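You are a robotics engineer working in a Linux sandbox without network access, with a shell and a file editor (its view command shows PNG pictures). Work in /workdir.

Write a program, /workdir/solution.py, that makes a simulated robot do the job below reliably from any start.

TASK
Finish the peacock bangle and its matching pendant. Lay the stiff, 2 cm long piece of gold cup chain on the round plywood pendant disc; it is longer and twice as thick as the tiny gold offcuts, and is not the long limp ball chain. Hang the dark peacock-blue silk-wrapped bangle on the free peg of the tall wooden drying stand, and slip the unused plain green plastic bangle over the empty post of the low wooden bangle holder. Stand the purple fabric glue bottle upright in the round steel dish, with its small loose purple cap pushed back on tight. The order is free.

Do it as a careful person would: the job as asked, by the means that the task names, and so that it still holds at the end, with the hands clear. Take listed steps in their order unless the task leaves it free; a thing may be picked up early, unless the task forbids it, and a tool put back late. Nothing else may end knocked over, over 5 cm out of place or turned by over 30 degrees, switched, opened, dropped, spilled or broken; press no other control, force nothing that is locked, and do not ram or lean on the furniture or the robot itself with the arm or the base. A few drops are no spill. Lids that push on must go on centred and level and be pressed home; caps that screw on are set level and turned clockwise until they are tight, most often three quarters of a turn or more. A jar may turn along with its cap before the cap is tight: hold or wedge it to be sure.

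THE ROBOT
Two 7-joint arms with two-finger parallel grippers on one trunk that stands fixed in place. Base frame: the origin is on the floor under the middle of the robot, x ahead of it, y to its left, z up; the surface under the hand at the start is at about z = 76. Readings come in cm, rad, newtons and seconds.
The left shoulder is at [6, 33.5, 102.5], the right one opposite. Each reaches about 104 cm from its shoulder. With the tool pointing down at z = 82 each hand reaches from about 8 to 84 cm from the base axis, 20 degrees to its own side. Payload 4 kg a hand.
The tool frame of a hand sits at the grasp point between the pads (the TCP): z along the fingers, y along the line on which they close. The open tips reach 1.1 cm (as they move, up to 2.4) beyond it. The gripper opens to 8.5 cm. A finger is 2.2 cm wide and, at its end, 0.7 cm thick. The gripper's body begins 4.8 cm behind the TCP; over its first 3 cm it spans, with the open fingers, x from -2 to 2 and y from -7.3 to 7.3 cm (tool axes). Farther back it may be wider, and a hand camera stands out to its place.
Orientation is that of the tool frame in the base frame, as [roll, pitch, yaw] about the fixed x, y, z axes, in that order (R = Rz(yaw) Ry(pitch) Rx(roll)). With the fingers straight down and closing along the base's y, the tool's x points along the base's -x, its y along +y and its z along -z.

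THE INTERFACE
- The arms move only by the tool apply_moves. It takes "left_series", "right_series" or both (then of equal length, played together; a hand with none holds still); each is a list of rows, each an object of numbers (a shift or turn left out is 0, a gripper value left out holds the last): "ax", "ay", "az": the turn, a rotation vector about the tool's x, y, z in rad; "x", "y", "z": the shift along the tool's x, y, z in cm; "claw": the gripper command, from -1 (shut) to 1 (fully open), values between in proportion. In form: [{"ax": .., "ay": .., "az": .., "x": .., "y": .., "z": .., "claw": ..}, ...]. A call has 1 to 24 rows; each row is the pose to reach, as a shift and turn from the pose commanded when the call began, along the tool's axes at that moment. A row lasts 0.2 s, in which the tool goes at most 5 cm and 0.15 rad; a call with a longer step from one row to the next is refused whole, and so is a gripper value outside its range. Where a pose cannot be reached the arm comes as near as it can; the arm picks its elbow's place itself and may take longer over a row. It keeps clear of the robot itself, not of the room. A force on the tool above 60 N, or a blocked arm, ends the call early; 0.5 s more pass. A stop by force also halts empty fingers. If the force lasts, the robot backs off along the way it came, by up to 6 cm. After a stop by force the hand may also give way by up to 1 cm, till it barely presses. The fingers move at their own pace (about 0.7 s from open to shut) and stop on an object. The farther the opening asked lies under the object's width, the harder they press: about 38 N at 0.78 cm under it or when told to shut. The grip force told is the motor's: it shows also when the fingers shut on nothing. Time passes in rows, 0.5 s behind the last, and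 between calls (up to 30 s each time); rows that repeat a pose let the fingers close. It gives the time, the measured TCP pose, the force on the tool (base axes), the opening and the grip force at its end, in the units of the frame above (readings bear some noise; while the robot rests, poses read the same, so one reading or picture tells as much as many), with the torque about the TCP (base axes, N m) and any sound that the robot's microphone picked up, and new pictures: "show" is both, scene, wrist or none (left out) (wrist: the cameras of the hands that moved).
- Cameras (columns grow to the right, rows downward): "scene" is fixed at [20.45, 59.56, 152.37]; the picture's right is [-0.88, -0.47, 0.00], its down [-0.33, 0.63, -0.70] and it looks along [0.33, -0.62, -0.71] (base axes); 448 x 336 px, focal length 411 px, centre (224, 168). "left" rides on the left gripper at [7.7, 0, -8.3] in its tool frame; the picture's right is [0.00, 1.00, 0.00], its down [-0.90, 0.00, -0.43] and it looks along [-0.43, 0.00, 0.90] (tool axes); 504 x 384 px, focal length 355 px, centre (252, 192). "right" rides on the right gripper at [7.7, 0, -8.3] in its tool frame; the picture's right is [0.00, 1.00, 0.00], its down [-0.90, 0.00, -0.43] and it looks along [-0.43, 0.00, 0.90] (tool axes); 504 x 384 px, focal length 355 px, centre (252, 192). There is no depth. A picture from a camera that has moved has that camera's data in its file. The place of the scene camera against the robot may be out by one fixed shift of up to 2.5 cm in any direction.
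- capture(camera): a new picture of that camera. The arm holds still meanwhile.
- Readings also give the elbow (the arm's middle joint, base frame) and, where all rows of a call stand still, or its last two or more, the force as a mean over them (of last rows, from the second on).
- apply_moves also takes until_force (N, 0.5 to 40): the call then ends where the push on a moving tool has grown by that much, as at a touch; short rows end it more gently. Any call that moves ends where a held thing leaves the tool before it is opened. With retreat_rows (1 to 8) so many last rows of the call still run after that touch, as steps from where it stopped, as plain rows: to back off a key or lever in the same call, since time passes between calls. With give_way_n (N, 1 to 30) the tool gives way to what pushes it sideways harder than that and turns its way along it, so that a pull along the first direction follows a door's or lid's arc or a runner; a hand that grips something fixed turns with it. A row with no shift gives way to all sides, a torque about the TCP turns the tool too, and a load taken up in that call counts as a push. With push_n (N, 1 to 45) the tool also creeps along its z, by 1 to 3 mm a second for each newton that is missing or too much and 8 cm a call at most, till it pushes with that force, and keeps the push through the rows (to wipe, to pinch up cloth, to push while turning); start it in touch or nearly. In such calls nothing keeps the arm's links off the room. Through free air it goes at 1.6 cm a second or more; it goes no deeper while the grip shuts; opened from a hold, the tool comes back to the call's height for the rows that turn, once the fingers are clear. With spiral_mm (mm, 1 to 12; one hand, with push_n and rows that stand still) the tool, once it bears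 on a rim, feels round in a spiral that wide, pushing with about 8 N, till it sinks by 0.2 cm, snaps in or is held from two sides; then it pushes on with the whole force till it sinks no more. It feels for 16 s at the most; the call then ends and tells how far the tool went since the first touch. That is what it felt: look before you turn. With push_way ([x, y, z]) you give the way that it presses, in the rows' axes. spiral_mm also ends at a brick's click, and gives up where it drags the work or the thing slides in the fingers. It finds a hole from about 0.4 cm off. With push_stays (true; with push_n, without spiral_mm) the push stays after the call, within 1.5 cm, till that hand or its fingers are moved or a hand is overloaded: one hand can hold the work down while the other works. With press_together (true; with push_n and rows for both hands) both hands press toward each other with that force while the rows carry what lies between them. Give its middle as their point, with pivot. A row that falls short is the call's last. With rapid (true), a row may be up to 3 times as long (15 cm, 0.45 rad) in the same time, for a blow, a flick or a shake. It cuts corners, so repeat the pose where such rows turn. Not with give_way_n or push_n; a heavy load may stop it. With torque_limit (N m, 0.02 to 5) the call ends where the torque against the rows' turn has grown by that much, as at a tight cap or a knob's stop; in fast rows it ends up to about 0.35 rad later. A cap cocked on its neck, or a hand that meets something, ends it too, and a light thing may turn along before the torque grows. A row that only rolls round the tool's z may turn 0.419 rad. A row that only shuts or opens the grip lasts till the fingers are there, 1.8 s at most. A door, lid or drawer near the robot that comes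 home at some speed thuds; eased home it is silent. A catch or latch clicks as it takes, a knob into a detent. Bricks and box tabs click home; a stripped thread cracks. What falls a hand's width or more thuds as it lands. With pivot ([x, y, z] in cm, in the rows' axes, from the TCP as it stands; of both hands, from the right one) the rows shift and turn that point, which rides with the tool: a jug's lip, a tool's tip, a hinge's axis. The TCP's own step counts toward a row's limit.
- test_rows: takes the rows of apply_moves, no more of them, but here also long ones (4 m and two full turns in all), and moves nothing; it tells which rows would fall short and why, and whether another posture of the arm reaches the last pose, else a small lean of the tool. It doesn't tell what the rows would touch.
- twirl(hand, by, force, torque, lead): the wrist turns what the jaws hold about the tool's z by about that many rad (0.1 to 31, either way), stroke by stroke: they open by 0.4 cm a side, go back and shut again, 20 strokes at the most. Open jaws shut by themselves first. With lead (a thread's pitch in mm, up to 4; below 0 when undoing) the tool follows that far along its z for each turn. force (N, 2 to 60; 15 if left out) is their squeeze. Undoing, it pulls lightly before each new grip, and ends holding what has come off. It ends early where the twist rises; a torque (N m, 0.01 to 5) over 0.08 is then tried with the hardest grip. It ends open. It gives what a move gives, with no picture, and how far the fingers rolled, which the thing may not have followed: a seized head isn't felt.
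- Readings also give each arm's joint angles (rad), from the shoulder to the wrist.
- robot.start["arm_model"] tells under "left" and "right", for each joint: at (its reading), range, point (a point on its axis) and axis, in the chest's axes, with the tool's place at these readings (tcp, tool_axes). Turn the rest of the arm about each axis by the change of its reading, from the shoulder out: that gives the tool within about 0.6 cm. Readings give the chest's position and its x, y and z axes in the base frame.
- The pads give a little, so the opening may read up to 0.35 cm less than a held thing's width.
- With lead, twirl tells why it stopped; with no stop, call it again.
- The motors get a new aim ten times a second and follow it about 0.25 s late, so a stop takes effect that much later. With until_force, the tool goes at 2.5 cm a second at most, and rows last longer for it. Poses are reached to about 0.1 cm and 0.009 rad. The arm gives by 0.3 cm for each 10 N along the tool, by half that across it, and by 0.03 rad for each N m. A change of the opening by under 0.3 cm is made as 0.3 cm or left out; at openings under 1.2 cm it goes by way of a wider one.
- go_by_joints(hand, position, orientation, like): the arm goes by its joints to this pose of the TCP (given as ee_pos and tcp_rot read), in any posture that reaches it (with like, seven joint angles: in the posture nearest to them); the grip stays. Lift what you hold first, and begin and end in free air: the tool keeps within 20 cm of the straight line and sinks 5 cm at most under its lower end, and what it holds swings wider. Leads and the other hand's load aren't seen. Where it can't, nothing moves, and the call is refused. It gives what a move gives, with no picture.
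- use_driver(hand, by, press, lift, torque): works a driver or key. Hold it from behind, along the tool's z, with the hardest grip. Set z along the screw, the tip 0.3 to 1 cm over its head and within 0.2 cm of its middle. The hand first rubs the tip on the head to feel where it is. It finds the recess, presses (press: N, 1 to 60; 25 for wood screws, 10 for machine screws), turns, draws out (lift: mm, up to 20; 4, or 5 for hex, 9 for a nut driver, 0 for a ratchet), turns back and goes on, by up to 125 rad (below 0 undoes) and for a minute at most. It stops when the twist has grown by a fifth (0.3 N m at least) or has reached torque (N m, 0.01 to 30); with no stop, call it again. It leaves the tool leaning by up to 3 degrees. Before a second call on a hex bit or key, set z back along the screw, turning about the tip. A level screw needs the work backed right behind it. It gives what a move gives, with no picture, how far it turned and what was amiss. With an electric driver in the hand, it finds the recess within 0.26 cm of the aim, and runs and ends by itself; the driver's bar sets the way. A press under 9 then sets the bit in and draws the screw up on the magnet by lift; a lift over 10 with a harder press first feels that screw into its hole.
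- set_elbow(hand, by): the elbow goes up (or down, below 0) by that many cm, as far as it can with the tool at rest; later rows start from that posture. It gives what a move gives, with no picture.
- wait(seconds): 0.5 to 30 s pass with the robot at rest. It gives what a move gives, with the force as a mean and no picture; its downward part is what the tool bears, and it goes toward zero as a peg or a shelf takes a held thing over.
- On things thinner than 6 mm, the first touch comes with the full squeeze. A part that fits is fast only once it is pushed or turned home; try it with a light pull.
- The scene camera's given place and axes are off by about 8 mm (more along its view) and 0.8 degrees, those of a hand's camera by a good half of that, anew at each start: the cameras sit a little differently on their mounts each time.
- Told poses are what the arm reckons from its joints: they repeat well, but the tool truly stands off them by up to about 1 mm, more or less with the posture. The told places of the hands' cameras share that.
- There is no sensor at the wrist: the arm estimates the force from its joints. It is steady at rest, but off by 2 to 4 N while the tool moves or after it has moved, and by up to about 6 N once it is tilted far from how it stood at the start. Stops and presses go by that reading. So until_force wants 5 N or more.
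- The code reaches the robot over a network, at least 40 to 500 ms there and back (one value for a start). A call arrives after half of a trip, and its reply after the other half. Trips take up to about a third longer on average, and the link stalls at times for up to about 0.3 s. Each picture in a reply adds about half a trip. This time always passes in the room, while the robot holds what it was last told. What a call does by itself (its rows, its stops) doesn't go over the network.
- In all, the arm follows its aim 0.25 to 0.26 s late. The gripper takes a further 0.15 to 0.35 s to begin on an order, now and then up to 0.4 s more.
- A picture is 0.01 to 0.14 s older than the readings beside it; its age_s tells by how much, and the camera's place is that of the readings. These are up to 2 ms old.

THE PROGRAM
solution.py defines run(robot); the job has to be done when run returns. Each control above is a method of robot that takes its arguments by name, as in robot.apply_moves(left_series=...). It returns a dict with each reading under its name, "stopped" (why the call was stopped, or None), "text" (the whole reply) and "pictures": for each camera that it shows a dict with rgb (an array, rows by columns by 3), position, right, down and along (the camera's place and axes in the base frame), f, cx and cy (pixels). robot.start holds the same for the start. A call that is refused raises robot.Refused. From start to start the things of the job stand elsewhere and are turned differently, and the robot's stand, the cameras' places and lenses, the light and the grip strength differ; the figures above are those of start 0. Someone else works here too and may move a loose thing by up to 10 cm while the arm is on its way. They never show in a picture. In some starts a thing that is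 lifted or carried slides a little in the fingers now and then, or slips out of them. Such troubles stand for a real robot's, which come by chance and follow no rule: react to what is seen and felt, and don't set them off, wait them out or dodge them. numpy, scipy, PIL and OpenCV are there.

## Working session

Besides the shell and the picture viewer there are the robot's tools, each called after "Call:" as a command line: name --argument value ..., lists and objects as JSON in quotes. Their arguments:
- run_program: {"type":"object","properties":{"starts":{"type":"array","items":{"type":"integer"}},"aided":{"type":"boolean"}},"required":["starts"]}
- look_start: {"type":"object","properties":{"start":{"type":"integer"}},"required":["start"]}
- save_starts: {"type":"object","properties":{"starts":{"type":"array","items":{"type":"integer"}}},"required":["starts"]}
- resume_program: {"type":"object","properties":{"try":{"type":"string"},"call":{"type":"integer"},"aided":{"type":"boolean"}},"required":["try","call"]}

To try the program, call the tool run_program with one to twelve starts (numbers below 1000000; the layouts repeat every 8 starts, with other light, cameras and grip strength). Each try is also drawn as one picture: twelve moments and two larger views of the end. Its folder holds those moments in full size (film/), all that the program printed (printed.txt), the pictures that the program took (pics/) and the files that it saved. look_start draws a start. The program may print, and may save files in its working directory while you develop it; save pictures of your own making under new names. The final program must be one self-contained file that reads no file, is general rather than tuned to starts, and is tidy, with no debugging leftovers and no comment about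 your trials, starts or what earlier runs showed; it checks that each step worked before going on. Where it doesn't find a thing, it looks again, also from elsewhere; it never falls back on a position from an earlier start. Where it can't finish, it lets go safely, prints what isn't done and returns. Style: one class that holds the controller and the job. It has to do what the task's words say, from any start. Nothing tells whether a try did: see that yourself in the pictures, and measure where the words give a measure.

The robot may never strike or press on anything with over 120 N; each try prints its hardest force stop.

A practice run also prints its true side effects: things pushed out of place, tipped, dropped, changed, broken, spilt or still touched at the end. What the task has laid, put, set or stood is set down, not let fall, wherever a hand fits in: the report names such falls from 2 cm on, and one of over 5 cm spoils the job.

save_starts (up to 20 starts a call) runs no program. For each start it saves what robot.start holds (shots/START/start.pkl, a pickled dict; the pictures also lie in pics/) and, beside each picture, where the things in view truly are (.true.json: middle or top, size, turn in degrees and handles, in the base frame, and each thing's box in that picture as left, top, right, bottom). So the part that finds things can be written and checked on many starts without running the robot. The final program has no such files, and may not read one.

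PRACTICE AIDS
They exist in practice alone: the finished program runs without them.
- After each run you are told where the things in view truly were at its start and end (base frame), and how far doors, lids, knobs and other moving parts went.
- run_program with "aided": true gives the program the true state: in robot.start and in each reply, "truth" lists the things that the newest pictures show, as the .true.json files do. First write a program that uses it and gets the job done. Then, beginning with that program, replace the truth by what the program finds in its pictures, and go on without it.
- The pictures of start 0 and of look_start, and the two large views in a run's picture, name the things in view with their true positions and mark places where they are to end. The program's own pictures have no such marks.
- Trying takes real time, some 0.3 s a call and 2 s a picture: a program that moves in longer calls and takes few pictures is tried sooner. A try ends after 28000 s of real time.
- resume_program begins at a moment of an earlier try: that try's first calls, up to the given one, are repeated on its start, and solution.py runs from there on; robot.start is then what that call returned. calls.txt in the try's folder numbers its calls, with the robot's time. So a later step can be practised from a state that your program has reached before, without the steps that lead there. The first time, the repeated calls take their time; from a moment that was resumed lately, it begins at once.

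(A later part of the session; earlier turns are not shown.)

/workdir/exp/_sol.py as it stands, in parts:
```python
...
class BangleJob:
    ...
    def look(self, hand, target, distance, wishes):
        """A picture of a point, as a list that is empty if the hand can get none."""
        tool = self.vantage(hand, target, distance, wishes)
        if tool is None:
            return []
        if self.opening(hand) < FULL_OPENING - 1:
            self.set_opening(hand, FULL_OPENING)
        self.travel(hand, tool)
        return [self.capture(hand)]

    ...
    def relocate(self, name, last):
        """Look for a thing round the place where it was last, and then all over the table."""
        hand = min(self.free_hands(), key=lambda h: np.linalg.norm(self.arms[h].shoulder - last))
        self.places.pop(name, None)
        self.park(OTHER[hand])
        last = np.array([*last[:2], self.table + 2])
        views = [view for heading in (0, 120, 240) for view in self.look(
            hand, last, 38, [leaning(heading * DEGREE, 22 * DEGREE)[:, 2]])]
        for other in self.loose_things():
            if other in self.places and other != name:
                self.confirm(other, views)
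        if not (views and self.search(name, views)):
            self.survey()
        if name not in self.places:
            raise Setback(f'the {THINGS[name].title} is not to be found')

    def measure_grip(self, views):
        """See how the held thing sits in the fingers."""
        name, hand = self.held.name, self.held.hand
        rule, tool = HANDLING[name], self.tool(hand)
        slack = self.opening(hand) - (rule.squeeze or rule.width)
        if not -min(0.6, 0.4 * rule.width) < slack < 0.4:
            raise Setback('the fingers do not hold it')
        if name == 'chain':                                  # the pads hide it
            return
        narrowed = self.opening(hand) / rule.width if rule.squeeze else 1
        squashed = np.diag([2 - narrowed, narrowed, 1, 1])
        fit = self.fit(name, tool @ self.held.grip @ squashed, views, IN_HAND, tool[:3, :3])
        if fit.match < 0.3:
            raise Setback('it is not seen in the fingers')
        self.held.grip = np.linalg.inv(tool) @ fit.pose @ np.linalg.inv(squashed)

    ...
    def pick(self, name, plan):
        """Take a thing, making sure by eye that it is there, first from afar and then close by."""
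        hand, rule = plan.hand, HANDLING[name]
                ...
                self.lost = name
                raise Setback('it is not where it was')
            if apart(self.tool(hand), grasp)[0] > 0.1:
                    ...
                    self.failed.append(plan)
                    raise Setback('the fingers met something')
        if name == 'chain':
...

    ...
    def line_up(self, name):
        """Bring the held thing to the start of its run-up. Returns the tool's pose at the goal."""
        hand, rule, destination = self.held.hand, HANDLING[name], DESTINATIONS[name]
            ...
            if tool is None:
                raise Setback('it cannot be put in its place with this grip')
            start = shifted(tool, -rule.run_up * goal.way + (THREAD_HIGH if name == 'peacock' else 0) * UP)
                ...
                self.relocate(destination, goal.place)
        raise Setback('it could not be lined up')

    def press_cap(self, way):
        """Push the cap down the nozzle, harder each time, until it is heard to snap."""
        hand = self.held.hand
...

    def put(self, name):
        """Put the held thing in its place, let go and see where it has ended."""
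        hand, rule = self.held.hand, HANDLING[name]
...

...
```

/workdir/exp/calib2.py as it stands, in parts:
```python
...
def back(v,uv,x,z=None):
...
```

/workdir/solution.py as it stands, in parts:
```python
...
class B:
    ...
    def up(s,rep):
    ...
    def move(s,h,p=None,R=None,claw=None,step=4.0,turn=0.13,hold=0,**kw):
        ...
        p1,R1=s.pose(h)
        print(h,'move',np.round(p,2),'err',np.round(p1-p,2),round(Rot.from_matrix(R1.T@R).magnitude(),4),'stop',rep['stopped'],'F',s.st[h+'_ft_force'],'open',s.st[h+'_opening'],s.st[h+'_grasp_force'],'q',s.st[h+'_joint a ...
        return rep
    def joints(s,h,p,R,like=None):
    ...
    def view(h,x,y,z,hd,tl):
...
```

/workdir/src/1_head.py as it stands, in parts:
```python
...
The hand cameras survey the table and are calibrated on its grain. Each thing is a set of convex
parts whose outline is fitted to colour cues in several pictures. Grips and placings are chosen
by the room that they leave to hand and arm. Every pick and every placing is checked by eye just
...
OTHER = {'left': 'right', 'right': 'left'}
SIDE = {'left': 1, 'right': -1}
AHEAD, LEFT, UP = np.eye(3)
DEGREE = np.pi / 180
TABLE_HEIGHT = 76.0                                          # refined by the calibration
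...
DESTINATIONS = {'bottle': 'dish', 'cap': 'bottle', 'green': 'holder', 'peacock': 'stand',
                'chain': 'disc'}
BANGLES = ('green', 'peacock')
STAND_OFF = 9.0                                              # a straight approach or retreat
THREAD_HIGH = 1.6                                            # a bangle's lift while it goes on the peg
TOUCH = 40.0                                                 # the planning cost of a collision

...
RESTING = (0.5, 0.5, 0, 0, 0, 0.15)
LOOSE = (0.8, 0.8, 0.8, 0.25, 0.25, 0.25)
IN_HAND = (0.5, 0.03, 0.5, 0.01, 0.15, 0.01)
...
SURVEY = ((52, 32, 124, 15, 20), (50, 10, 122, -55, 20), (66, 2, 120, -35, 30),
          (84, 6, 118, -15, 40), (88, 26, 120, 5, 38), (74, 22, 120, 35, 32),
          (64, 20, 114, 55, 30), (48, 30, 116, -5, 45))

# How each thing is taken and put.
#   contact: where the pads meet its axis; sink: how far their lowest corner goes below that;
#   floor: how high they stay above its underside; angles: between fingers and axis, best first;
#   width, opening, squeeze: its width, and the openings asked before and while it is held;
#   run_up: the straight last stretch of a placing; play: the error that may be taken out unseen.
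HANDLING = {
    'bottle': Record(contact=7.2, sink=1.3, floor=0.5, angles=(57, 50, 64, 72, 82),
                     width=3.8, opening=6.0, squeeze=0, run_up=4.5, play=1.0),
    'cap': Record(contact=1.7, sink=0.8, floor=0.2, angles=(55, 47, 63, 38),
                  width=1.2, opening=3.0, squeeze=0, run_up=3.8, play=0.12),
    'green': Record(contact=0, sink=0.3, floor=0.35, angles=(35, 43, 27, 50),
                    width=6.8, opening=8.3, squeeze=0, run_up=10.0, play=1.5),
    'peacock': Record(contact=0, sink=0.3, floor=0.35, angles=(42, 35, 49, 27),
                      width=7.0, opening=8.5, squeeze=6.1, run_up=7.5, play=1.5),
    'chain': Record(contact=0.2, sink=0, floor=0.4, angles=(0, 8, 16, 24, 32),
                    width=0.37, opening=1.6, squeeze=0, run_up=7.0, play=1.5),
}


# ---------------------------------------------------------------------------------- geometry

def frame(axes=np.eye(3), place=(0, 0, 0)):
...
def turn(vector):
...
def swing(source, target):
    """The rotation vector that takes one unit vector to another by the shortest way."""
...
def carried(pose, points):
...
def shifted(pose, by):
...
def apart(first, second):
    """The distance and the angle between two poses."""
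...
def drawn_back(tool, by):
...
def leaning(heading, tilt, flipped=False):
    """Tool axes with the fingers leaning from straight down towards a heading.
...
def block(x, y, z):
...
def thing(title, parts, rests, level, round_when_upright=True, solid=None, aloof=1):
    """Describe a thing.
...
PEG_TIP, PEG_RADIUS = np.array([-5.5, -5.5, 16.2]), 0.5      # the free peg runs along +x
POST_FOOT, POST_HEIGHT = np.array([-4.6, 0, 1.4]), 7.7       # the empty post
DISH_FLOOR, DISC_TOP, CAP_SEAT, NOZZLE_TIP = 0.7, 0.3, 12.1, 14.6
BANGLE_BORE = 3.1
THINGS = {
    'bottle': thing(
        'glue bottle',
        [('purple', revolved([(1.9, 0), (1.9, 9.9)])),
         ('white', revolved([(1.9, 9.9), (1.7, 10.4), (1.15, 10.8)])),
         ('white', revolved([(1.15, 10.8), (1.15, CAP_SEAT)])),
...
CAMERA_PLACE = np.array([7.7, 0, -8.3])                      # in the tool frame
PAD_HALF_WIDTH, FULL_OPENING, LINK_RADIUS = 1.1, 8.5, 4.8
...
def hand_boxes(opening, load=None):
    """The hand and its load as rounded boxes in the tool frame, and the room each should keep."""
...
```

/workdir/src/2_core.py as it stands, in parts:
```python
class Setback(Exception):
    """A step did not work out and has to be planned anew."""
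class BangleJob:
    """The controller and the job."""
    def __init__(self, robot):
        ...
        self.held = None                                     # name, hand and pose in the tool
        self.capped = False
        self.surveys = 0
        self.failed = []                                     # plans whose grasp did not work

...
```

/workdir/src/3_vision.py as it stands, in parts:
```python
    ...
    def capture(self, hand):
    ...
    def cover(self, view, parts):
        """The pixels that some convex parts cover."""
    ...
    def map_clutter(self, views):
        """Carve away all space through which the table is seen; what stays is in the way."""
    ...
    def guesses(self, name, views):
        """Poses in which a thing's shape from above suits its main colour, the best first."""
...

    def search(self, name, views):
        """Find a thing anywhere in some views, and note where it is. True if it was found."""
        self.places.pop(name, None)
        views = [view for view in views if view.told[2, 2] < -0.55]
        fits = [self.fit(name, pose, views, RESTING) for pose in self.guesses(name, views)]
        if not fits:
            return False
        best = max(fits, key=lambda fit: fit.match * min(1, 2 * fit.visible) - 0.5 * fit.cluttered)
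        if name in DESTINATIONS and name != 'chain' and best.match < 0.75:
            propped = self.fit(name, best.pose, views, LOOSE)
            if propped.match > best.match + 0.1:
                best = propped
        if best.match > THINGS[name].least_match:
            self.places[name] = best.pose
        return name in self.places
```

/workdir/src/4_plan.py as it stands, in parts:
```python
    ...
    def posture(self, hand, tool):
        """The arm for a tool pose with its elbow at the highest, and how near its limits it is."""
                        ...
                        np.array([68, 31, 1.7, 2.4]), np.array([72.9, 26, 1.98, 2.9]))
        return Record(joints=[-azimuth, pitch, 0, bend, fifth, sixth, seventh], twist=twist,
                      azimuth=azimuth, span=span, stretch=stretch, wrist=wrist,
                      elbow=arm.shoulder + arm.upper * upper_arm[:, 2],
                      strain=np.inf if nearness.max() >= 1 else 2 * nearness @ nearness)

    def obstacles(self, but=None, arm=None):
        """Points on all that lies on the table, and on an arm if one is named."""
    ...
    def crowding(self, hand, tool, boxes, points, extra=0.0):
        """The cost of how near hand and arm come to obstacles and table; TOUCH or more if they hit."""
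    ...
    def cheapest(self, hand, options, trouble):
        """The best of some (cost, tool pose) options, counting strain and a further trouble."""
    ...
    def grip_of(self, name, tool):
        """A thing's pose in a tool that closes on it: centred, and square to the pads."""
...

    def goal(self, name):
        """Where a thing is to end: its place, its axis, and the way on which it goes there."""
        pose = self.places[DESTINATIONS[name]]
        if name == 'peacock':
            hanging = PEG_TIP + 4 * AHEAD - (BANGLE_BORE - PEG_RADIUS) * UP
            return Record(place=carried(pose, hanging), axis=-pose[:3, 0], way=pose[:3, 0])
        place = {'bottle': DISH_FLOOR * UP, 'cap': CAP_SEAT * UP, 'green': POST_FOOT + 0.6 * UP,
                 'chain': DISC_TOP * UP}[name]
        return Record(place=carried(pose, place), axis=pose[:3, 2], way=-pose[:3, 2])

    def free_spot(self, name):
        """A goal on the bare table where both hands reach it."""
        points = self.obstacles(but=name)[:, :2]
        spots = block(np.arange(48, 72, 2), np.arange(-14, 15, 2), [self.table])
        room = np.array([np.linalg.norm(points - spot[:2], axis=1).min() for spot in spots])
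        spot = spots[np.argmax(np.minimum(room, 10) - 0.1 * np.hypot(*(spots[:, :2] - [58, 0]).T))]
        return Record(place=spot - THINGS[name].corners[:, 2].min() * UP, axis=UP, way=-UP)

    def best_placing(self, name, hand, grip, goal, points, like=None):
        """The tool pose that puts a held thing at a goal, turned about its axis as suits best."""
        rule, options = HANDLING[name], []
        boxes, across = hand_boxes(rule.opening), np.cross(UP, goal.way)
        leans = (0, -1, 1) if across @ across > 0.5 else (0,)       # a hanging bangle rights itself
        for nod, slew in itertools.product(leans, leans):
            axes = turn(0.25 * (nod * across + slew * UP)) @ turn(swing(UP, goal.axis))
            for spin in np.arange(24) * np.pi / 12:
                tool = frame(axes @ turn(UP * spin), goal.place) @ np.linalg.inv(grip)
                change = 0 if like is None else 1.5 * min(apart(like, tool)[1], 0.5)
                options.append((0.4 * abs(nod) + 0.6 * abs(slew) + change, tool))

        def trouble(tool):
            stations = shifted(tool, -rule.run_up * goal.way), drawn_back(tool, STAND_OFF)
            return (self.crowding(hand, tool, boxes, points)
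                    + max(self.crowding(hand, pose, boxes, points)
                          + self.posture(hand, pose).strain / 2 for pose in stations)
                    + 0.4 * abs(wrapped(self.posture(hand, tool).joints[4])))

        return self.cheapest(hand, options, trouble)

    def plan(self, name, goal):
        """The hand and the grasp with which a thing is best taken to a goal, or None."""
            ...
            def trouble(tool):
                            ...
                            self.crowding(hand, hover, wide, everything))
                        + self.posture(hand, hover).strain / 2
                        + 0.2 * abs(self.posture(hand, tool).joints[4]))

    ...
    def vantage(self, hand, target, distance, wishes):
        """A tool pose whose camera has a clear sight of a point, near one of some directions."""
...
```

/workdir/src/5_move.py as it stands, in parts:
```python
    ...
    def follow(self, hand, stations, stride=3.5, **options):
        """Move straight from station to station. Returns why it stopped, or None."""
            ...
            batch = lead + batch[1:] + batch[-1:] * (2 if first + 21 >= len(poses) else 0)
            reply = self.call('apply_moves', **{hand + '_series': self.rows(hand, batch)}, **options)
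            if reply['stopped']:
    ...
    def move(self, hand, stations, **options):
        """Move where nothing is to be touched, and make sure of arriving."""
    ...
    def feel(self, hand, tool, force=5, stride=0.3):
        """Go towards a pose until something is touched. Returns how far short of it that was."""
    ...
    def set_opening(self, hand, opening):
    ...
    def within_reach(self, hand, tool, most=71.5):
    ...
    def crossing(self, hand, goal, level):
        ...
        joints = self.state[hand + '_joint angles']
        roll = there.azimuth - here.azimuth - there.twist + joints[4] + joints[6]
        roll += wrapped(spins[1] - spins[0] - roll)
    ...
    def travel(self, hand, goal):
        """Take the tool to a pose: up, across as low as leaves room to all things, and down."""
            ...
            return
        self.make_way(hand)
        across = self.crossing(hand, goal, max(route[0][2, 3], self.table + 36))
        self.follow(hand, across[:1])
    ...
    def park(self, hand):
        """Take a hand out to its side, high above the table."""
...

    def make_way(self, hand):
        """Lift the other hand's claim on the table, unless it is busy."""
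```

```bash
cd /workdir; python3 - <<'E'
s=open('src/1_head.py').read()
i=s.index("# How each thing is taken and put."); j=s.index("# ------",i)
s=s[:i]+'''# How each thing is taken and put.
#   contact: where the pads meet its axis; sink: how far their lowest corner goes below that;
#   floor: how high they stay above its underside; angles: between fingers and axis, best first;
#   width, opening, squeeze: its width, and the openings asked before and while it is held;
#   run_up: the straight last stretch of a placing; play: the error that may be taken out unseen;
#   limits: how far it may end from its goal across and along that stretch, and in degrees.
HANDLING = {
    'bottle': Record(contact=7.2, sink=1.3, floor=0.5, angles=(57, 50, 64, 72, 82), width=3.8,
                     opening=6.0, squeeze=0, run_up=4.5, play=1.0, limits=(1.6, 0.7, 7)),
    'cap': Record(contact=1.7, sink=0.8, floor=0.2, angles=(55, 47, 63, 38), width=1.2,
                  opening=3.0, squeeze=0, run_up=3.8, play=0.15, limits=(0.45, 0.5, 15)),
    'green': Record(contact=0, sink=0.3, floor=0.35, angles=(35, 43, 27, 50), width=6.8,
                    opening=8.3, squeeze=0, run_up=10.0, play=1.5, limits=(2.5, 1.0, 20)),
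    'peacock': Record(contact=0, sink=0.3, floor=0.35, angles=(42, 35, 49, 27), width=7.0,
                      opening=8.5, squeeze=6.1, run_up=7.5, play=1.5, limits=(1.3, 3.2, 40)),
    'chain': Record(contact=0.2, sink=0, floor=0.4, angles=(0, 8, 16, 24, 32), width=0.37,
                    opening=1.6, squeeze=0, run_up=7.0, play=1.5, limits=(2.0, 0.7, 20)),
}


'''+s[j:]
s=s.replace("THREAD_HIGH = 1.6                                            # a bangle's lift while it goes on the peg\n","")
open('src/1_head.py','w').write(s)

s=open('src/4_plan.py').read()
s=s.replace("""        return Record(joints=[-azimuth, pitch, 0, bend, fifth, sixth, seventh], twist=twist,
                      azimuth=azimuth, span=span, stretch=stretch, wrist=wrist,
                      elbow=arm.shoulder + arm.upper * upper_arm[:, 2],
                      strain=np.inf if nearness.max() >= 1 else 2 * nearness @ nearness)""","""        strain = 2 * nearness @ nearness + 0.06 * twist ** 2 + 0.3 * abs(np.sin(fifth) * sixth)
        side = SIDE[hand]                                    # the right arm is a mirror image
        return Record(joints=[-side * azimuth, pitch, 0, bend, side * fifth, sixth, side * seventh],
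                      twist=twist, azimuth=azimuth, span=span, stretch=stretch, wrist=wrist,
                      elbow=arm.shoulder + arm.upper * upper_arm[:, 2],
                      strain=strain if nearness.max() < 1 else np.inf)""")
i=s.index("    def goal(self, name):"); j=s.index("    def plan(self")
s=s[:i]+'''    def goal(self, name):
        """Where a thing is to end, its axis there, its way in and the stations on that way."""
        pose, run_up = self.places[DESTINATIONS[name]], HANDLING[name].run_up
        if name == 'peacock':
            hanging = PEG_TIP + 4 * AHEAD - (BANGLE_BORE - PEG_RADIUS) * UP
            return Record(place=carried(pose, hanging), axis=-pose[:3, 0], way=pose[:3, 0],
                          stations=[1.6 * UP - run_up * pose[:3, 0], 1.6 * UP])
        place = {'bottle': DISH_FLOOR * UP, 'cap': CAP_SEAT * UP, 'green': POST_FOOT + 0.6 * UP,
                 'chain': DISC_TOP * UP}[name]
        return Record(place=carried(pose, place), axis=pose[:3, 2], way=-pose[:3, 2],
                      stations=[run_up * pose[:3, 2], pose[:3, 2]])

    def free_spot(self, name):
        """A goal on the bare table where both hands reach it."""
        points = self.obstacles(but=name)[:, :2]
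        spots = block(np.arange(48, 72, 2), np.arange(-14, 15, 2), [self.table])
        room = np.array([np.linalg.norm(points - spot[:2], axis=1).min() for spot in spots])
        spot = spots[np.argmax(np.minimum(room, 10) - 0.1 * np.hypot(*(spots[:, :2] - [58, 0]).T))]
        return Record(place=spot - THINGS[name].corners[:, 2].min() * UP, axis=UP, way=-UP,
                      stations=[5 * UP, UP])

    def at_goal(self, name):
        known = self.known()
        if name not in known or DESTINATIONS[name] not in known:
            return False
        goal, pose = self.goal(name), known[name]
        offset, alike = pose[:3, 3] - goal.place, pose[:3, 2] @ goal.axis
        errors = (np.linalg.norm(np.cross(offset, goal.way)), abs(offset @ goal.way),
                  np.arccos(np.clip(abs(alike) if name in BANGLES else alike, -1, 1)) / DEGREE)
        return all(np.less(errors, HANDLING[name].limits))

    def best_placing(self, name, hand, grip, goal, points, like=None):
        """The tool pose that puts a held thing at a goal, turned about its axis as suits best."""
        boxes, across, options = hand_boxes(HANDLING[name].opening), np.cross(UP, goal.way), []
        leans = (0, -1, 1) if across @ across > 0.5 else (0,)       # a hanging bangle rights itself
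        for nod, slew in itertools.product(leans, leans):
            axes = turn(0.25 * (nod * across + slew * UP)) @ turn(swing(UP, goal.axis))
            for spin in np.arange(24) * np.pi / 12:
                tool = frame(axes @ turn(UP * spin), goal.place) @ np.linalg.inv(grip)
                change = 0 if like is None else 2 * min(apart(like, tool)[1], 0.6)
                options.append((0.3 * abs(nod) + 0.6 * abs(slew) + abs(tool[2, 1]) + change, tool))

        def trouble(tool):
            stations = [shifted(tool, by) for by in goal.stations] + [drawn_back(tool, STAND_OFF)]
            return (self.crowding(hand, tool, boxes, points)
                    + max(self.crowding(hand, pose, boxes, points)
                          + self.posture(hand, pose).strain / 2 for pose in stations))

        return self.cheapest(hand, options, trouble)

'''+s[j:]
s=s.replace("""                        + self.posture(hand, hover).strain / 2
                        + 0.2 * abs(self.posture(hand, tool).joints[4]))""","""                        + self.posture(hand, hover).strain / 2)""")
open('src/4_plan.py','w').write(s)

s=open('src/5_move.py').read()
s=s.replace("there.twist + joints[4] + joints[6]","there.twist + SIDE[hand] * (joints[4] + joints[6])")
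s=s.replace("        self.make_way(hand)\n","")
s=s[:s.index("    def make_way")]
open('src/5_move.py','w').write(s)

s=open('src/2_core.py').read()
s=s.replace("""        self.capped = False
""","""        self.last_seen = {}                                  # where things were before they went
        self.way_out = None                                  # hand and stations to back off along
        self.capped = False
""")
open('src/2_core.py','w').write(s)

s=open('src/3_vision.py').read()
i=s.index("    def search(self")
s=s[:i]+'''    def search(self, name, views):
        """Find a thing anywhere in some views, and note where it is. True if it was found."""
        self.places.pop(name, None)
        views = [view for view in views if view.told[2, 2] < -0.55]
        fits = [self.fit(name, pose, views, RESTING) for pose in self.guesses(name, views)]
        if name in DESTINATIONS and name != 'chain':
            if fits:                                         # it may lean on something
                best = max(fits, key=lambda fit: fit.match)
                fits.append(self.fit(name, best.pose, views, LOOSE))
                fits[-1].match -= 0.1
            if DESTINATIONS[name] in self.places:            # or have fallen into its place
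                goal = self.goal(name)
                fits.append(self.fit(name, frame(turn(swing(UP, goal.axis)), goal.place), views,
                                     LOOSE))
                fits[-1].match -= 0.05
        ranks = [fit.match * min(1, 2 * fit.visible) - 0.5 * fit.cluttered for fit in fits]
        if fits and max(ranks) > THINGS[name].least_match:
            self.places[name] = fits[np.argmax(ranks)].pose
        return name in self.places

    def confirm(self, name, views, spread=RESTING):
        """Whether a thing is still seen about where it was; if so its pose is refined."""
        pose = self.places[name]
        if THINGS[name].round_when_upright and abs(pose[2, 2]) > 0.99:
            spread = spread[:5] + (0,)
        fit = self.fit(name, pose, views, spread)
        if fit.match < THINGS[name].least_match or fit.visible < 0.1:
            return False
        self.places[name] = fit.pose
        return True

'''
open('src/3_vision.py','w').write(s)
E
cat > src/6_job.py <<'E'
    # --------------------------------------------------------------------------------- looking

    def look(self, hand, target, distance, wishes):
        """A picture of a point, as a list that is empty if the hand can get none."""
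        tool = self.vantage(hand, target, distance, wishes)
        if tool is None:
            return []
        self.travel(hand, tool)
        return [self.capture(hand)]

    def look_round(self, target, distance, count):
        """Pictures of a point from above, slanting from several sides, by a free hand."""
        hand = OTHER[self.held.hand] if self.held else min(
            HANDS, key=lambda h: np.linalg.norm(self.arms[h].shoulder - target))
        if not self.held:
            self.park(OTHER[hand])
        self.set_opening(hand, FULL_OPENING)
        ahead = np.arctan2(*(target - self.arms[hand].shoulder)[1::-1])
        return [view for side in (-1.1, 1.1, np.pi)[:count] for view in self.look(
            hand, target, distance, [leaning(ahead + side, 25 * DEGREE)[:, 2]])]

    def loose_things(self):
        return [name for name in THINGS if not (self.held and name == self.held.name)
                and not (self.capped and name == 'cap')]

    def survey(self):
        """Picture the whole table, each time from other places, and find all things on it."""
        first = self.surveys == 0
        views = [self.as_view(hand, self.robot.start['pictures'][hand]) for hand in HANDS if first]
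        self.surveys += 1
        for hand in HANDS:
            self.park(hand)
        for hand in HANDS:
            self.set_opening(hand, FULL_OPENING)
            for x, y, z, heading, tilt in SURVEY + self.random.uniform(-5, 5, 5) * (not first):
                axes = leaning(SIDE[hand] * heading * DEGREE, tilt * DEGREE)
                eye = [x, SIDE[hand] * y, z + self.table - TABLE_HEIGHT]
                self.travel(hand, self.within_reach(hand, frame(axes, eye - axes @ CAMERA_PLACE)))
                views.append(self.capture(hand))
            self.park(hand)
        if first:
            self.calibrate(views)
        for name in self.loose_things():
            if name not in self.places or not self.confirm(name, views):
                self.search(name, views)
        self.map_clutter(views)

    def lose(self, name):
        """Note that a thing is no longer where it was believed to be."""
        self.last_seen[name] = carried(self.known()[name], THINGS[name].middle)
        self.places.pop(name, None)
        if self.held and self.held.name == name:
            self.held = None

    def find(self, name):
        """Look for a thing round the place where it was last, and then all over the table."""
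        if name not in self.places and name in self.last_seen:
            views = self.look_round(np.append(self.last_seen[name][:2], self.table + 4), 38, 3)
            gone = [other for other in self.loose_things() if other in self.places
                    and self.is_gone(other, views)]
            for other in gone:
                self.lose(other)
            for missing in [name] + gone:
                self.search(missing, views)
        if name not in self.places and not self.held:
            self.survey()
        if name not in self.places:
            raise Setback(f'the {THINGS[name].title} is not to be found')

    def is_gone(self, name, views):
        """Whether some views show a thing's place well, but not the thing."""
        fit = self.fit(name, self.places[name], views, RESTING)
        return fit.visible > 0.6 and fit.match < THINGS[name].least_match

    def feels_held(self):
        hand, rule = self.held.hand, HANDLING[self.held.name]
        slack = self.opening(hand) - (rule.squeeze or rule.width)
        return -min(0.9, 0.4 * rule.width) < slack < 0.6 and self.state[hand + '_grasp_force'] > 2

    def measure_grip(self, views):
        """See how the held thing sits in the fingers."""
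        name, hand = self.held.name, self.held.hand
        rule, tool = HANDLING[name], self.tool(hand)
        if not self.feels_held():
            raise Setback('it is not in the fingers')
        if name == 'chain':                                  # the pads hide it
            return
        narrowed = self.opening(hand) / rule.width if rule.squeeze else 1
        squashed = np.diag([2 - narrowed, narrowed, 1, 1])
        fit = self.fit(name, tool @ self.held.grip @ squashed, views, IN_HAND, tool[:3, :3])
        if fit.match < 0.3:
            raise Setback('it is not seen in the fingers')
        self.held.grip = np.linalg.inv(tool) @ fit.pose @ np.linalg.inv(squashed)

    # ----------------------------------------------------------------------------------- steps

    def pick(self, name, plan):
        """Take a thing, making sure by eye that it is there, first from afar and then close by."""
        hand, rule = plan.hand, HANDLING[name]
        in_thing = np.linalg.inv(self.places[name]) @ plan.grasp

        def seen_grasp(most):
            before = self.places[name] @ in_thing
            if not self.confirm(name, [self.capture(hand)]):
                self.lose(name)
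                raise Setback('it is not where it was')
            if apart(before, self.places[name] @ in_thing)[0] > most:
                raise Setback('it has moved')
            return self.places[name] @ in_thing

        self.park(OTHER[hand])
        self.set_opening(hand, rule.opening)
        self.travel(hand, drawn_back(plan.grasp, STAND_OFF))
        grasp = seen_grasp(1.0)
        self.way_out = hand, [self.tool(hand)]
        self.move(hand, [drawn_back(grasp, 5)])
        if self.feel(hand, grasp, force=10, stride=0.5) > 0.4:
            self.failed.append(plan)
            raise Setback('the fingers met something')
        self.move(hand, [seen_grasp(0.6)])
        if name == 'chain':                                  # it is pinched right on its ground
            self.feel(hand, shifted(self.tool(hand), -UP), stride=0.2)
        self.set_opening(hand, rule.squeeze)
        self.held = Record(name=name, hand=hand, grip=self.grip_of(name, self.tool(hand)))
        del self.places[name]
        if not self.feels_held():
            self.failed.append(plan)
            self.release()
            self.lose(name)
            raise Setback('the fingers did not close on it')
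        self.way_out = None

    def lift(self):
        hand = self.held.hand
        self.move(hand, [self.within_reach(hand, shifted(self.tool(hand), 4 * UP), 72.9)], stride=1.5)
        self.measure_grip([] if self.held.name == 'chain' else [self.capture(hand)])

    def side_view(self, target):
        """A picture of a point by the free hand, from beside the holding one."""
        hand = self.held.hand
        across = np.cross(self.tool(hand)[:3, 2] + 0.01 * AHEAD, UP)
        across *= 0.87 / np.linalg.norm(across)
        self.set_opening(OTHER[hand], FULL_OPENING)
        return self.look(OTHER[hand], target, 22, [across - 0.5 * UP, -across - 0.5 * UP])

    def line_up(self, name):
        """Bring the held thing to the start of its run-up. Returns the tool's pose at the goal."""
        hand, destination = self.held.hand, DESTINATIONS[name]
        above = 9 if name == 'peacock' else 0                # the first look is from over the stand
        watching = False
        for _ in range(8):
            self.find(destination)
            goal = self.goal(name)
            tool = self.best_placing(name, hand, self.held.grip, goal, self.obstacles(),
                                     self.tool(hand) if watching else None).tool
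            if tool is None:
                self.set_aside()
                raise Setback('it cannot be put in its place with this grip')
            start = shifted(tool, goal.stations[0])
            distance, angle = apart(self.tool(hand), start)
            if watching and distance < above + 3 and angle < 0.4:
                self.move(hand, [shifted(start, max(0, self.tool(hand)[2, 3] - start[2, 3]) * UP), start])
                if distance < HANDLING[name].play and angle < 0.15:
                    return tool
                views = [self.capture(OTHER[hand])] if name != 'chain' else []
            else:
                self.park(OTHER[hand])
                self.travel(hand, shifted(start, above * UP))
                views = [] if name == 'chain' else self.side_view(
                    carried(start @ self.held.grip, THINGS[name].middle) + goal.way)
            views.append(self.capture(hand))
            self.measure_grip(views)
            watching = self.confirm(destination, views)
            if not watching:
                self.lose(destination)
        raise Setback('it could not be lined up')

    def bring_in(self, name, tool, goal):
        """Move the held thing along its run-up until it rests."""
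        hand = self.held.hand
        near = shifted(tool, goal.stations[-1])
        self.way_out = hand, [near, self.tool(hand)]
        if self.feel(hand, near, force=8, stride=0.5) > 0.4:
            self.way_out = hand, self.way_out[1][1:]
            raise Setback('it met something on its way in')
        beyond = 0 if name in BANGLES else 0.6               # a bangle is too light to be felt
        if self.feel(hand, shifted(tool, beyond * goal.way), stride=0.2) > beyond + 0.6:
            raise Setback('it met something short of its place')

    def press_cap(self):
        """Push the cap down the nozzle, harder each time, until it is heard to snap."""
        hand = self.held.hand
        for force in (16, 21, 26):
            way = self.goal('cap').way @ self.tool(hand)[:3, :3]
            reply = self.call('apply_moves', **{hand + '_series': [{'z': 0.0}] * 6},
                              push_n=force, push_way=way.tolist())
            if 'snap' in reply['text']:
                self.capped = True
                return
        raise Setback('it did not snap on')

    def release(self):
        """Let go and draw the hand back."""
        name, hand = self.held.name, self.held.hand
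        self.places[name] = self.known()[name]
        self.held = None
        self.set_opening(hand, HANDLING[name].opening)
        self.way_out = hand, [self.within_reach(hand, drawn_back(self.tool(hand), STAND_OFF), 72.9)]
        self.move(*self.way_out, stride=2)
        self.way_out = None

    def put(self, name):
        """Put the held thing in its place, let go and see where it has ended."""
        hand = self.held.hand
        self.bring_in(name, self.line_up(name), self.goal(name))
        if name == 'cap':
            self.press_cap()
        if name == 'bottle':
            self.measure_grip([self.capture(h) for h in HANDS])
            if not self.at_goal(name):
                raise Setback('it would not stand')
        self.release()
        self.call('wait', seconds=1)
        if name == 'chain':
            there = self.confirm(name, [self.capture(hand)])
        else:
            there = self.confirm(name, [self.capture(h) for h in HANDS], LOOSE)
        if name == 'cap':
            self.capped = there and self.at_goal(name)
        if not there or self.capped and name == 'cap':
            self.lose(name)

    def set_aside(self):
        """Set the held thing down on a free spot of the table."""
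        name, hand = self.held.name, self.held.hand
        goal = self.free_spot(name)
        tool = self.best_placing(name, hand, self.held.grip, goal, self.obstacles()).tool
        if tool is None:
            raise Setback('there is no place to set it down')
        self.park(OTHER[hand])
        self.travel(hand, shifted(tool, goal.stations[0]))
        self.feel(hand, shifted(tool, -0.6 * UP))
        self.release()

    def recover(self):
        """Back off after a setback, and find out whether the load is still in the fingers."""
        self.call('wait', seconds=1)
        if self.held and not self.feels_held():
            self.lose(self.held.name)
        if self.way_out:
            (hand, stations), self.way_out = self.way_out, None
            self.follow(hand, stations, stride=1.5)

    def is_done(self, name):
        return self.capped if name == 'cap' else name in self.places and self.at_goal(name)

    def advance(self, name):
        """Take a thing from wherever it is to its place, or first to where that is possible."""
        if not self.held:
            self.find(DESTINATIONS[name])
            self.find(name)
            if self.is_done(name):
                return
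            plan = self.plan(name, self.goal(name))
            direct = plan is not None
            plan = plan or self.plan(name, self.free_spot(name))
            if plan is None:
                self.lose(name)
                raise Setback('no hand can get at it')
            self.pick(name, plan)
            self.lift()
            if not direct:
                self.set_aside()
                return
        self.put(name)

    def persist(self, title, step, tries, enough=lambda: False):
        """Run a step until it has had enough tries or reached its end, backing off after setbacks."""
        for _ in range(tries):
            if enough():
                return
            try:
                step()
            except (Setback, self.robot.Refused) as trouble:
                print(f'{title}: {trouble}')
                try:
                    self.recover()
                except (Setback, self.robot.Refused) as trouble:
                    print(f'backing off: {trouble}')

    def work(self):
        self.persist('survey', self.survey, 3, lambda: self.places)
        for _ in range(3):
            for name in DESTINATIONS:
                if name != 'cap' or self.is_done('bottle'):
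                    self.persist(THINGS[name].title, lambda: self.advance(name), 5,
                                 lambda: self.is_done(name))
                self.persist('setting down', self.set_aside, 2, lambda: not self.held)
            if all(map(self.is_done, DESTINATIONS)):
                break
        for hand in HANDS:
            self.persist('parking', lambda: self.park(hand), 2)
        undone = [THINGS[name].title for name in DESTINATIONS if not self.is_done(name)]
        print('Not done: ' + ', '.join(undone) if undone else 'The job is done.')


def run(robot):
    BangleJob(robot).work()
E
cat > src/dev.py <<'E'


# ------------------------------------------------------------------ development wrapper (not shipped)
import pickle, time, traceback, os


class Dev(BangleJob):
    def __init__(self, robot):
        self.out = open('log.txt', 'w', buffering=1); self.n = 0; self.nfit = 0; self.depth = 0; self.quiet = 0; self.pics = []
        os.makedirs('fits', exist_ok=True)
        super().__init__(robot)

    def note(self, *a):
        print('%3d %5.0f' % (self.n, self.state.get('time_s', 0)), *a, file=self.out)

    def call(self, control, **kw):
        self.n += 1
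        try:
            r = super().call(control, **kw)
        except self.robot.Refused as e:
            self.note('REFUSED', control, e); raise
        h = 'left' if 'left_series' in kw else 'right' if 'right_series' in kw else kw.get('hand')
        txt = [l for l in r['text'].split('\n') if any(k in l for k in ('heard', 'reach', 'short', 'stop', 'block', 'left the', 'slip'))]
        if control == 'test_rows':
            if 'fall short' in r['text']: self.note('TEST', h, r['text'][:330].replace('\n', ' '))
        elif h:
            T = self.tool(h); z = T[:3, 2]; rows = kw.get(h + '_series', [])
            opts = {k: v for k, v in kw.items() if k in ('until_force', 'push_n')}
            self.note('  .' if control == 'apply_moves' else control, h[0], len(rows), opts or '', T[:3, 3].round(2), 'hd%.0f t%.0f%s' % (np.degrees(np.arctan2(z[1], z[0])), np.degrees(np.arccos(-z[2])), 'f' * int(T[2, 0] < -0.02)),
                      'w%.2f g%.0f' % (self.state[h + '_opening'], self.state[h + '_grasp_force']), 'F', np.round(self.state[h + '_ft_force']).astype(int), 'q', np.round(self.state[h + '_joint angles'], 1), 'STOP ' + str(r['stopped']) if r['stopped'] else '', ' | '.join(t for t in txt if 'stop' not in t)[:200])
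        elif txt: self.note(control, txt)
        return r

    def as_view(self, hand, picture):
        v = super().as_view(hand, picture); v.n = self.n
        self.pics.append(dict(n=self.n, hand=hand, pic={k: a for k, a in picture.items() if k != 'rgb'}, png=cv2.imencode('.png', picture['rgb'])[1],
                              state={k: a for k, a in self.state.items() if k not in ('pictures', 'text', 'arm_model', 'truth')}, places=dict(self.places), held=self.held and Record(**vars(self.held))))
        return v

    def search(self, name, views):
        self.quiet += 1; ok = super().search(name, views); self.quiet -= 1
        if ok:
            f = self.fit(name, self.places[name], views, (0,) * 6)
        else: self.note('SEARCH', name, 'not found')
        return ok

    def fit(self, name, pose, views, spread, axes=np.eye(3)):
        f = super().fit(name, pose, views, spread, axes)
        if not self.quiet:
            m = THINGS[name].middle; d = (carried(f.pose, m) - carried(pose, m)) @ axes
            ang = np.degrees(np.arccos(np.clip(f.pose[:3, 2] @ pose[:3, 2] / np.linalg.norm(pose[:3, 2]) / np.linalg.norm(f.pose[:3, 2]), -1, 1)))
            self.note('FIT', name, 'hand' if spread is IN_HAND else '', carried(f.pose, m).round(2), 'ax', f.pose[:3, 2 if THINGS[name].round_when_upright else 0].round(2), 'd', d.round(2), '%.0fdeg m%.2f v%.2f c%.2f' % (ang, f.match, f.visible, f.cluttered))
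            if len(views) <= 3:
                for v in views:
                    im = v.rgb[..., ::-1].copy()
                    for P, col in ((pose, (0, 0, 255)), (f.pose, (0, 255, 255))):
                        c = self.cover(v, [carried(P, p) for _, p in THINGS[name].parts]).astype(np.uint8)
                        cv2.drawContours(im, cv2.findContours(c, cv2.RETR_LIST, cv2.CHAIN_APPROX_NONE)[0], -1, col, 1)
                    cv2.imwrite('fits/%03d_%s_%s.jpg' % (v.n, name, v.hand[0]), im)
        return f

    def calibrate(self, views):
        super().calibrate(views); self.note('CAL table %.2f' % self.table)

    def plan(self, name, goal):
        p = super().plan(name, goal); self.note('PLAN', name, p and (p.hand, round(p.cost, 1))); return p

    def recover(self):
        self.note('SETBACK', traceback.format_exc().strip().split('\n')[-1]); super().recover()


for _m in ('pick', 'lift', 'put', 'release', 'set_aside', 'survey', 'look_round', 'bring_in', 'inspect'):
    def _wrap(self, *a, _m=_m, **k):
        self.note('==', _m, a[0] if a and isinstance(a[0], str) else ''); return getattr(BangleJob, _m)(self, *a, **k)
    if hasattr(BangleJob, _m): setattr(Dev, _m, _wrap)


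def run(robot):
    np.set_printoptions(precision=2, suppress=True, linewidth=200)
    job = Dev(robot)
    try:
        job.work()
    finally:
        job.note('END cpu %.0f' % time.process_time())
        pickle.dump(dict(pics=job.pics, start=robot.start, world=(job.clutter, job.table, job.mounts, job.gains)), open('dev.pkl', 'wb'))
E
cat > build.sh <<'E'
#!/bin/bash
cd /workdir; cat src/[0-9]*.py > solution.py; [ "$1" = dev ] && cat src/dev.py >> solution.py; python3 -m py_compile solution.py && wc -l solution.py
E
chmod +x build.sh; ./build.sh dev; python3 exp/t3.py 8 4 | cut -c1-210
```

```text
1381 solution.py
[ 0.18  0.01  0.    1.62  0.16  1.2  -0.47] [-0.09  0.02 -0.25  1.61  0.16  1.2  -0.46] [-0. -0.  0.]
[ 0.36  0.82  0.    0.78  0.09  0.84 -0.14] [ 0.31  0.82 -0.12  0.78  0.2   0.85 -0.18] [-1. -1.  0.]
[ 0.08 -0.13  0.    2.29 -0.05  0.2   0.06] [ 0.77 -0.18  0.62  2.31  0.56  0.23 -0.52] [-1. -5.  0.]
[ 0.43  0.47  0.    1.24 -0.11  0.93  0.22] [ 0.22  0.48 -0.34  1.24  0.11  0.92  0.08] [-2.  4.  0.]
[ 0.52  0.67  0.    1.08  0.53  1.36 -1.58] [ 0.66  0.67  0.32  1.1   0.33  1.3  -1.46] [ 2. -3.  0.]
8 bottle  right 1.8/1.7 p[68. -5. 79.] hd    4 tilt 33 cam up yz -0.00 q[ 0.9  0.3 -1.3] d53 -> p[ 90. -20.  84.] hd  -30 tilt 57 cam dn yz 0.00 q[1.2 0.8 1.4] d67 0.4s
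8 cap     right 0.5/0.1 p[51. -4. 79.] hd    3 tilt 55 cam up yz 0.00 q[-0.9 -0.9  0. ] d35 -> p[ 90. -21.  92.] hd   15 tilt 55 cam up yz 0.00 q[-1.5  0.1  1.6] d60 0.7s
8 green   right 0.4/0.1 p[ 73. -11.  78.] hd   16 tilt 43 cam up yz 0.00 q[-0.3 -0.2  0.2] d50 -> p[47. 26. 80.] hd   60 tilt 43 cam up yz 0.00 q[ 0.5 -0.2 -0.5] d51 1.1s
8 peacock left  1.2/1.1 p[75.  9. 79.] hd  -29 tilt 42 cam up yz 0.00 q[ 1.1 -0.2 -0.9] d53 -> p[ 48. -35.  90.] hd  -14 tilt 50 cam dn yz -0.26 q[1.  0.9 1.2] d66 1.8s
8 chain   left  0.2/0.2 p[39. -6. 79.] hd    0 tilt  0 cam dn yz 0.00 q[ 0.   0.8 -0.1] d52 -> p[39. 14. 79.] hd    0 tilt  0 cam dn yz 0.00 q[ 0.   0.5 -0. ] d39 1.0s
4 bottle  left  0.9/0.0 p[63.  0. 79.] hd    4 tilt 33 cam dn yz 0.00 q[1.  0.5 1.5] d53 -> p[ 80. -12.  84.] hd  -30 tilt 57 cam up yz 0.00 q[-0.2 -0.1  0.2] d61 0.7s
4 cap     left  0.5/0.0 p[47.  2. 79.] hd  -75 tilt 55 cam up yz 0.00 q[ 1.1 -0.9 -0.1] d35 -> p[ 80. -12.  92.] hd  -30 tilt 55 cam up yz 0.00 q[ 0.4  0.1 -0.4] d62 0.9s
4 green   right 0.4/0.1 p[68. -6. 78.] hd   17 tilt 43 cam up yz 0.00 q[-0.5 -0.3  0.3] d47 -> p[42. 31. 80.] hd   60 tilt 43 cam up yz 0.00 q[-0.1 -0.1  0.1] d52 1.3s
4 peacock left  1.0/0.9 p[70. 14. 79.] hd  -30 tilt 42 cam up yz 0.00 q[ 0.8 -0.3 -0.5] d47 -> p[ 43. -31.  90.] hd   -1 tilt 48 cam dn yz -0.01 q[0.9 1.1 1.4] d66 3.6s
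4 chain   left  0.4/0.2 p[67.  6. 79.] hd    0 tilt  0 cam dn yz 0.00 q[ 0.   1.2 -1.3] d67 -> p[42.  9. 79.] hd    0 tilt  0 cam dn yz 0.00 q[ 0.   0.6 -0.1] d45 1.0s
```

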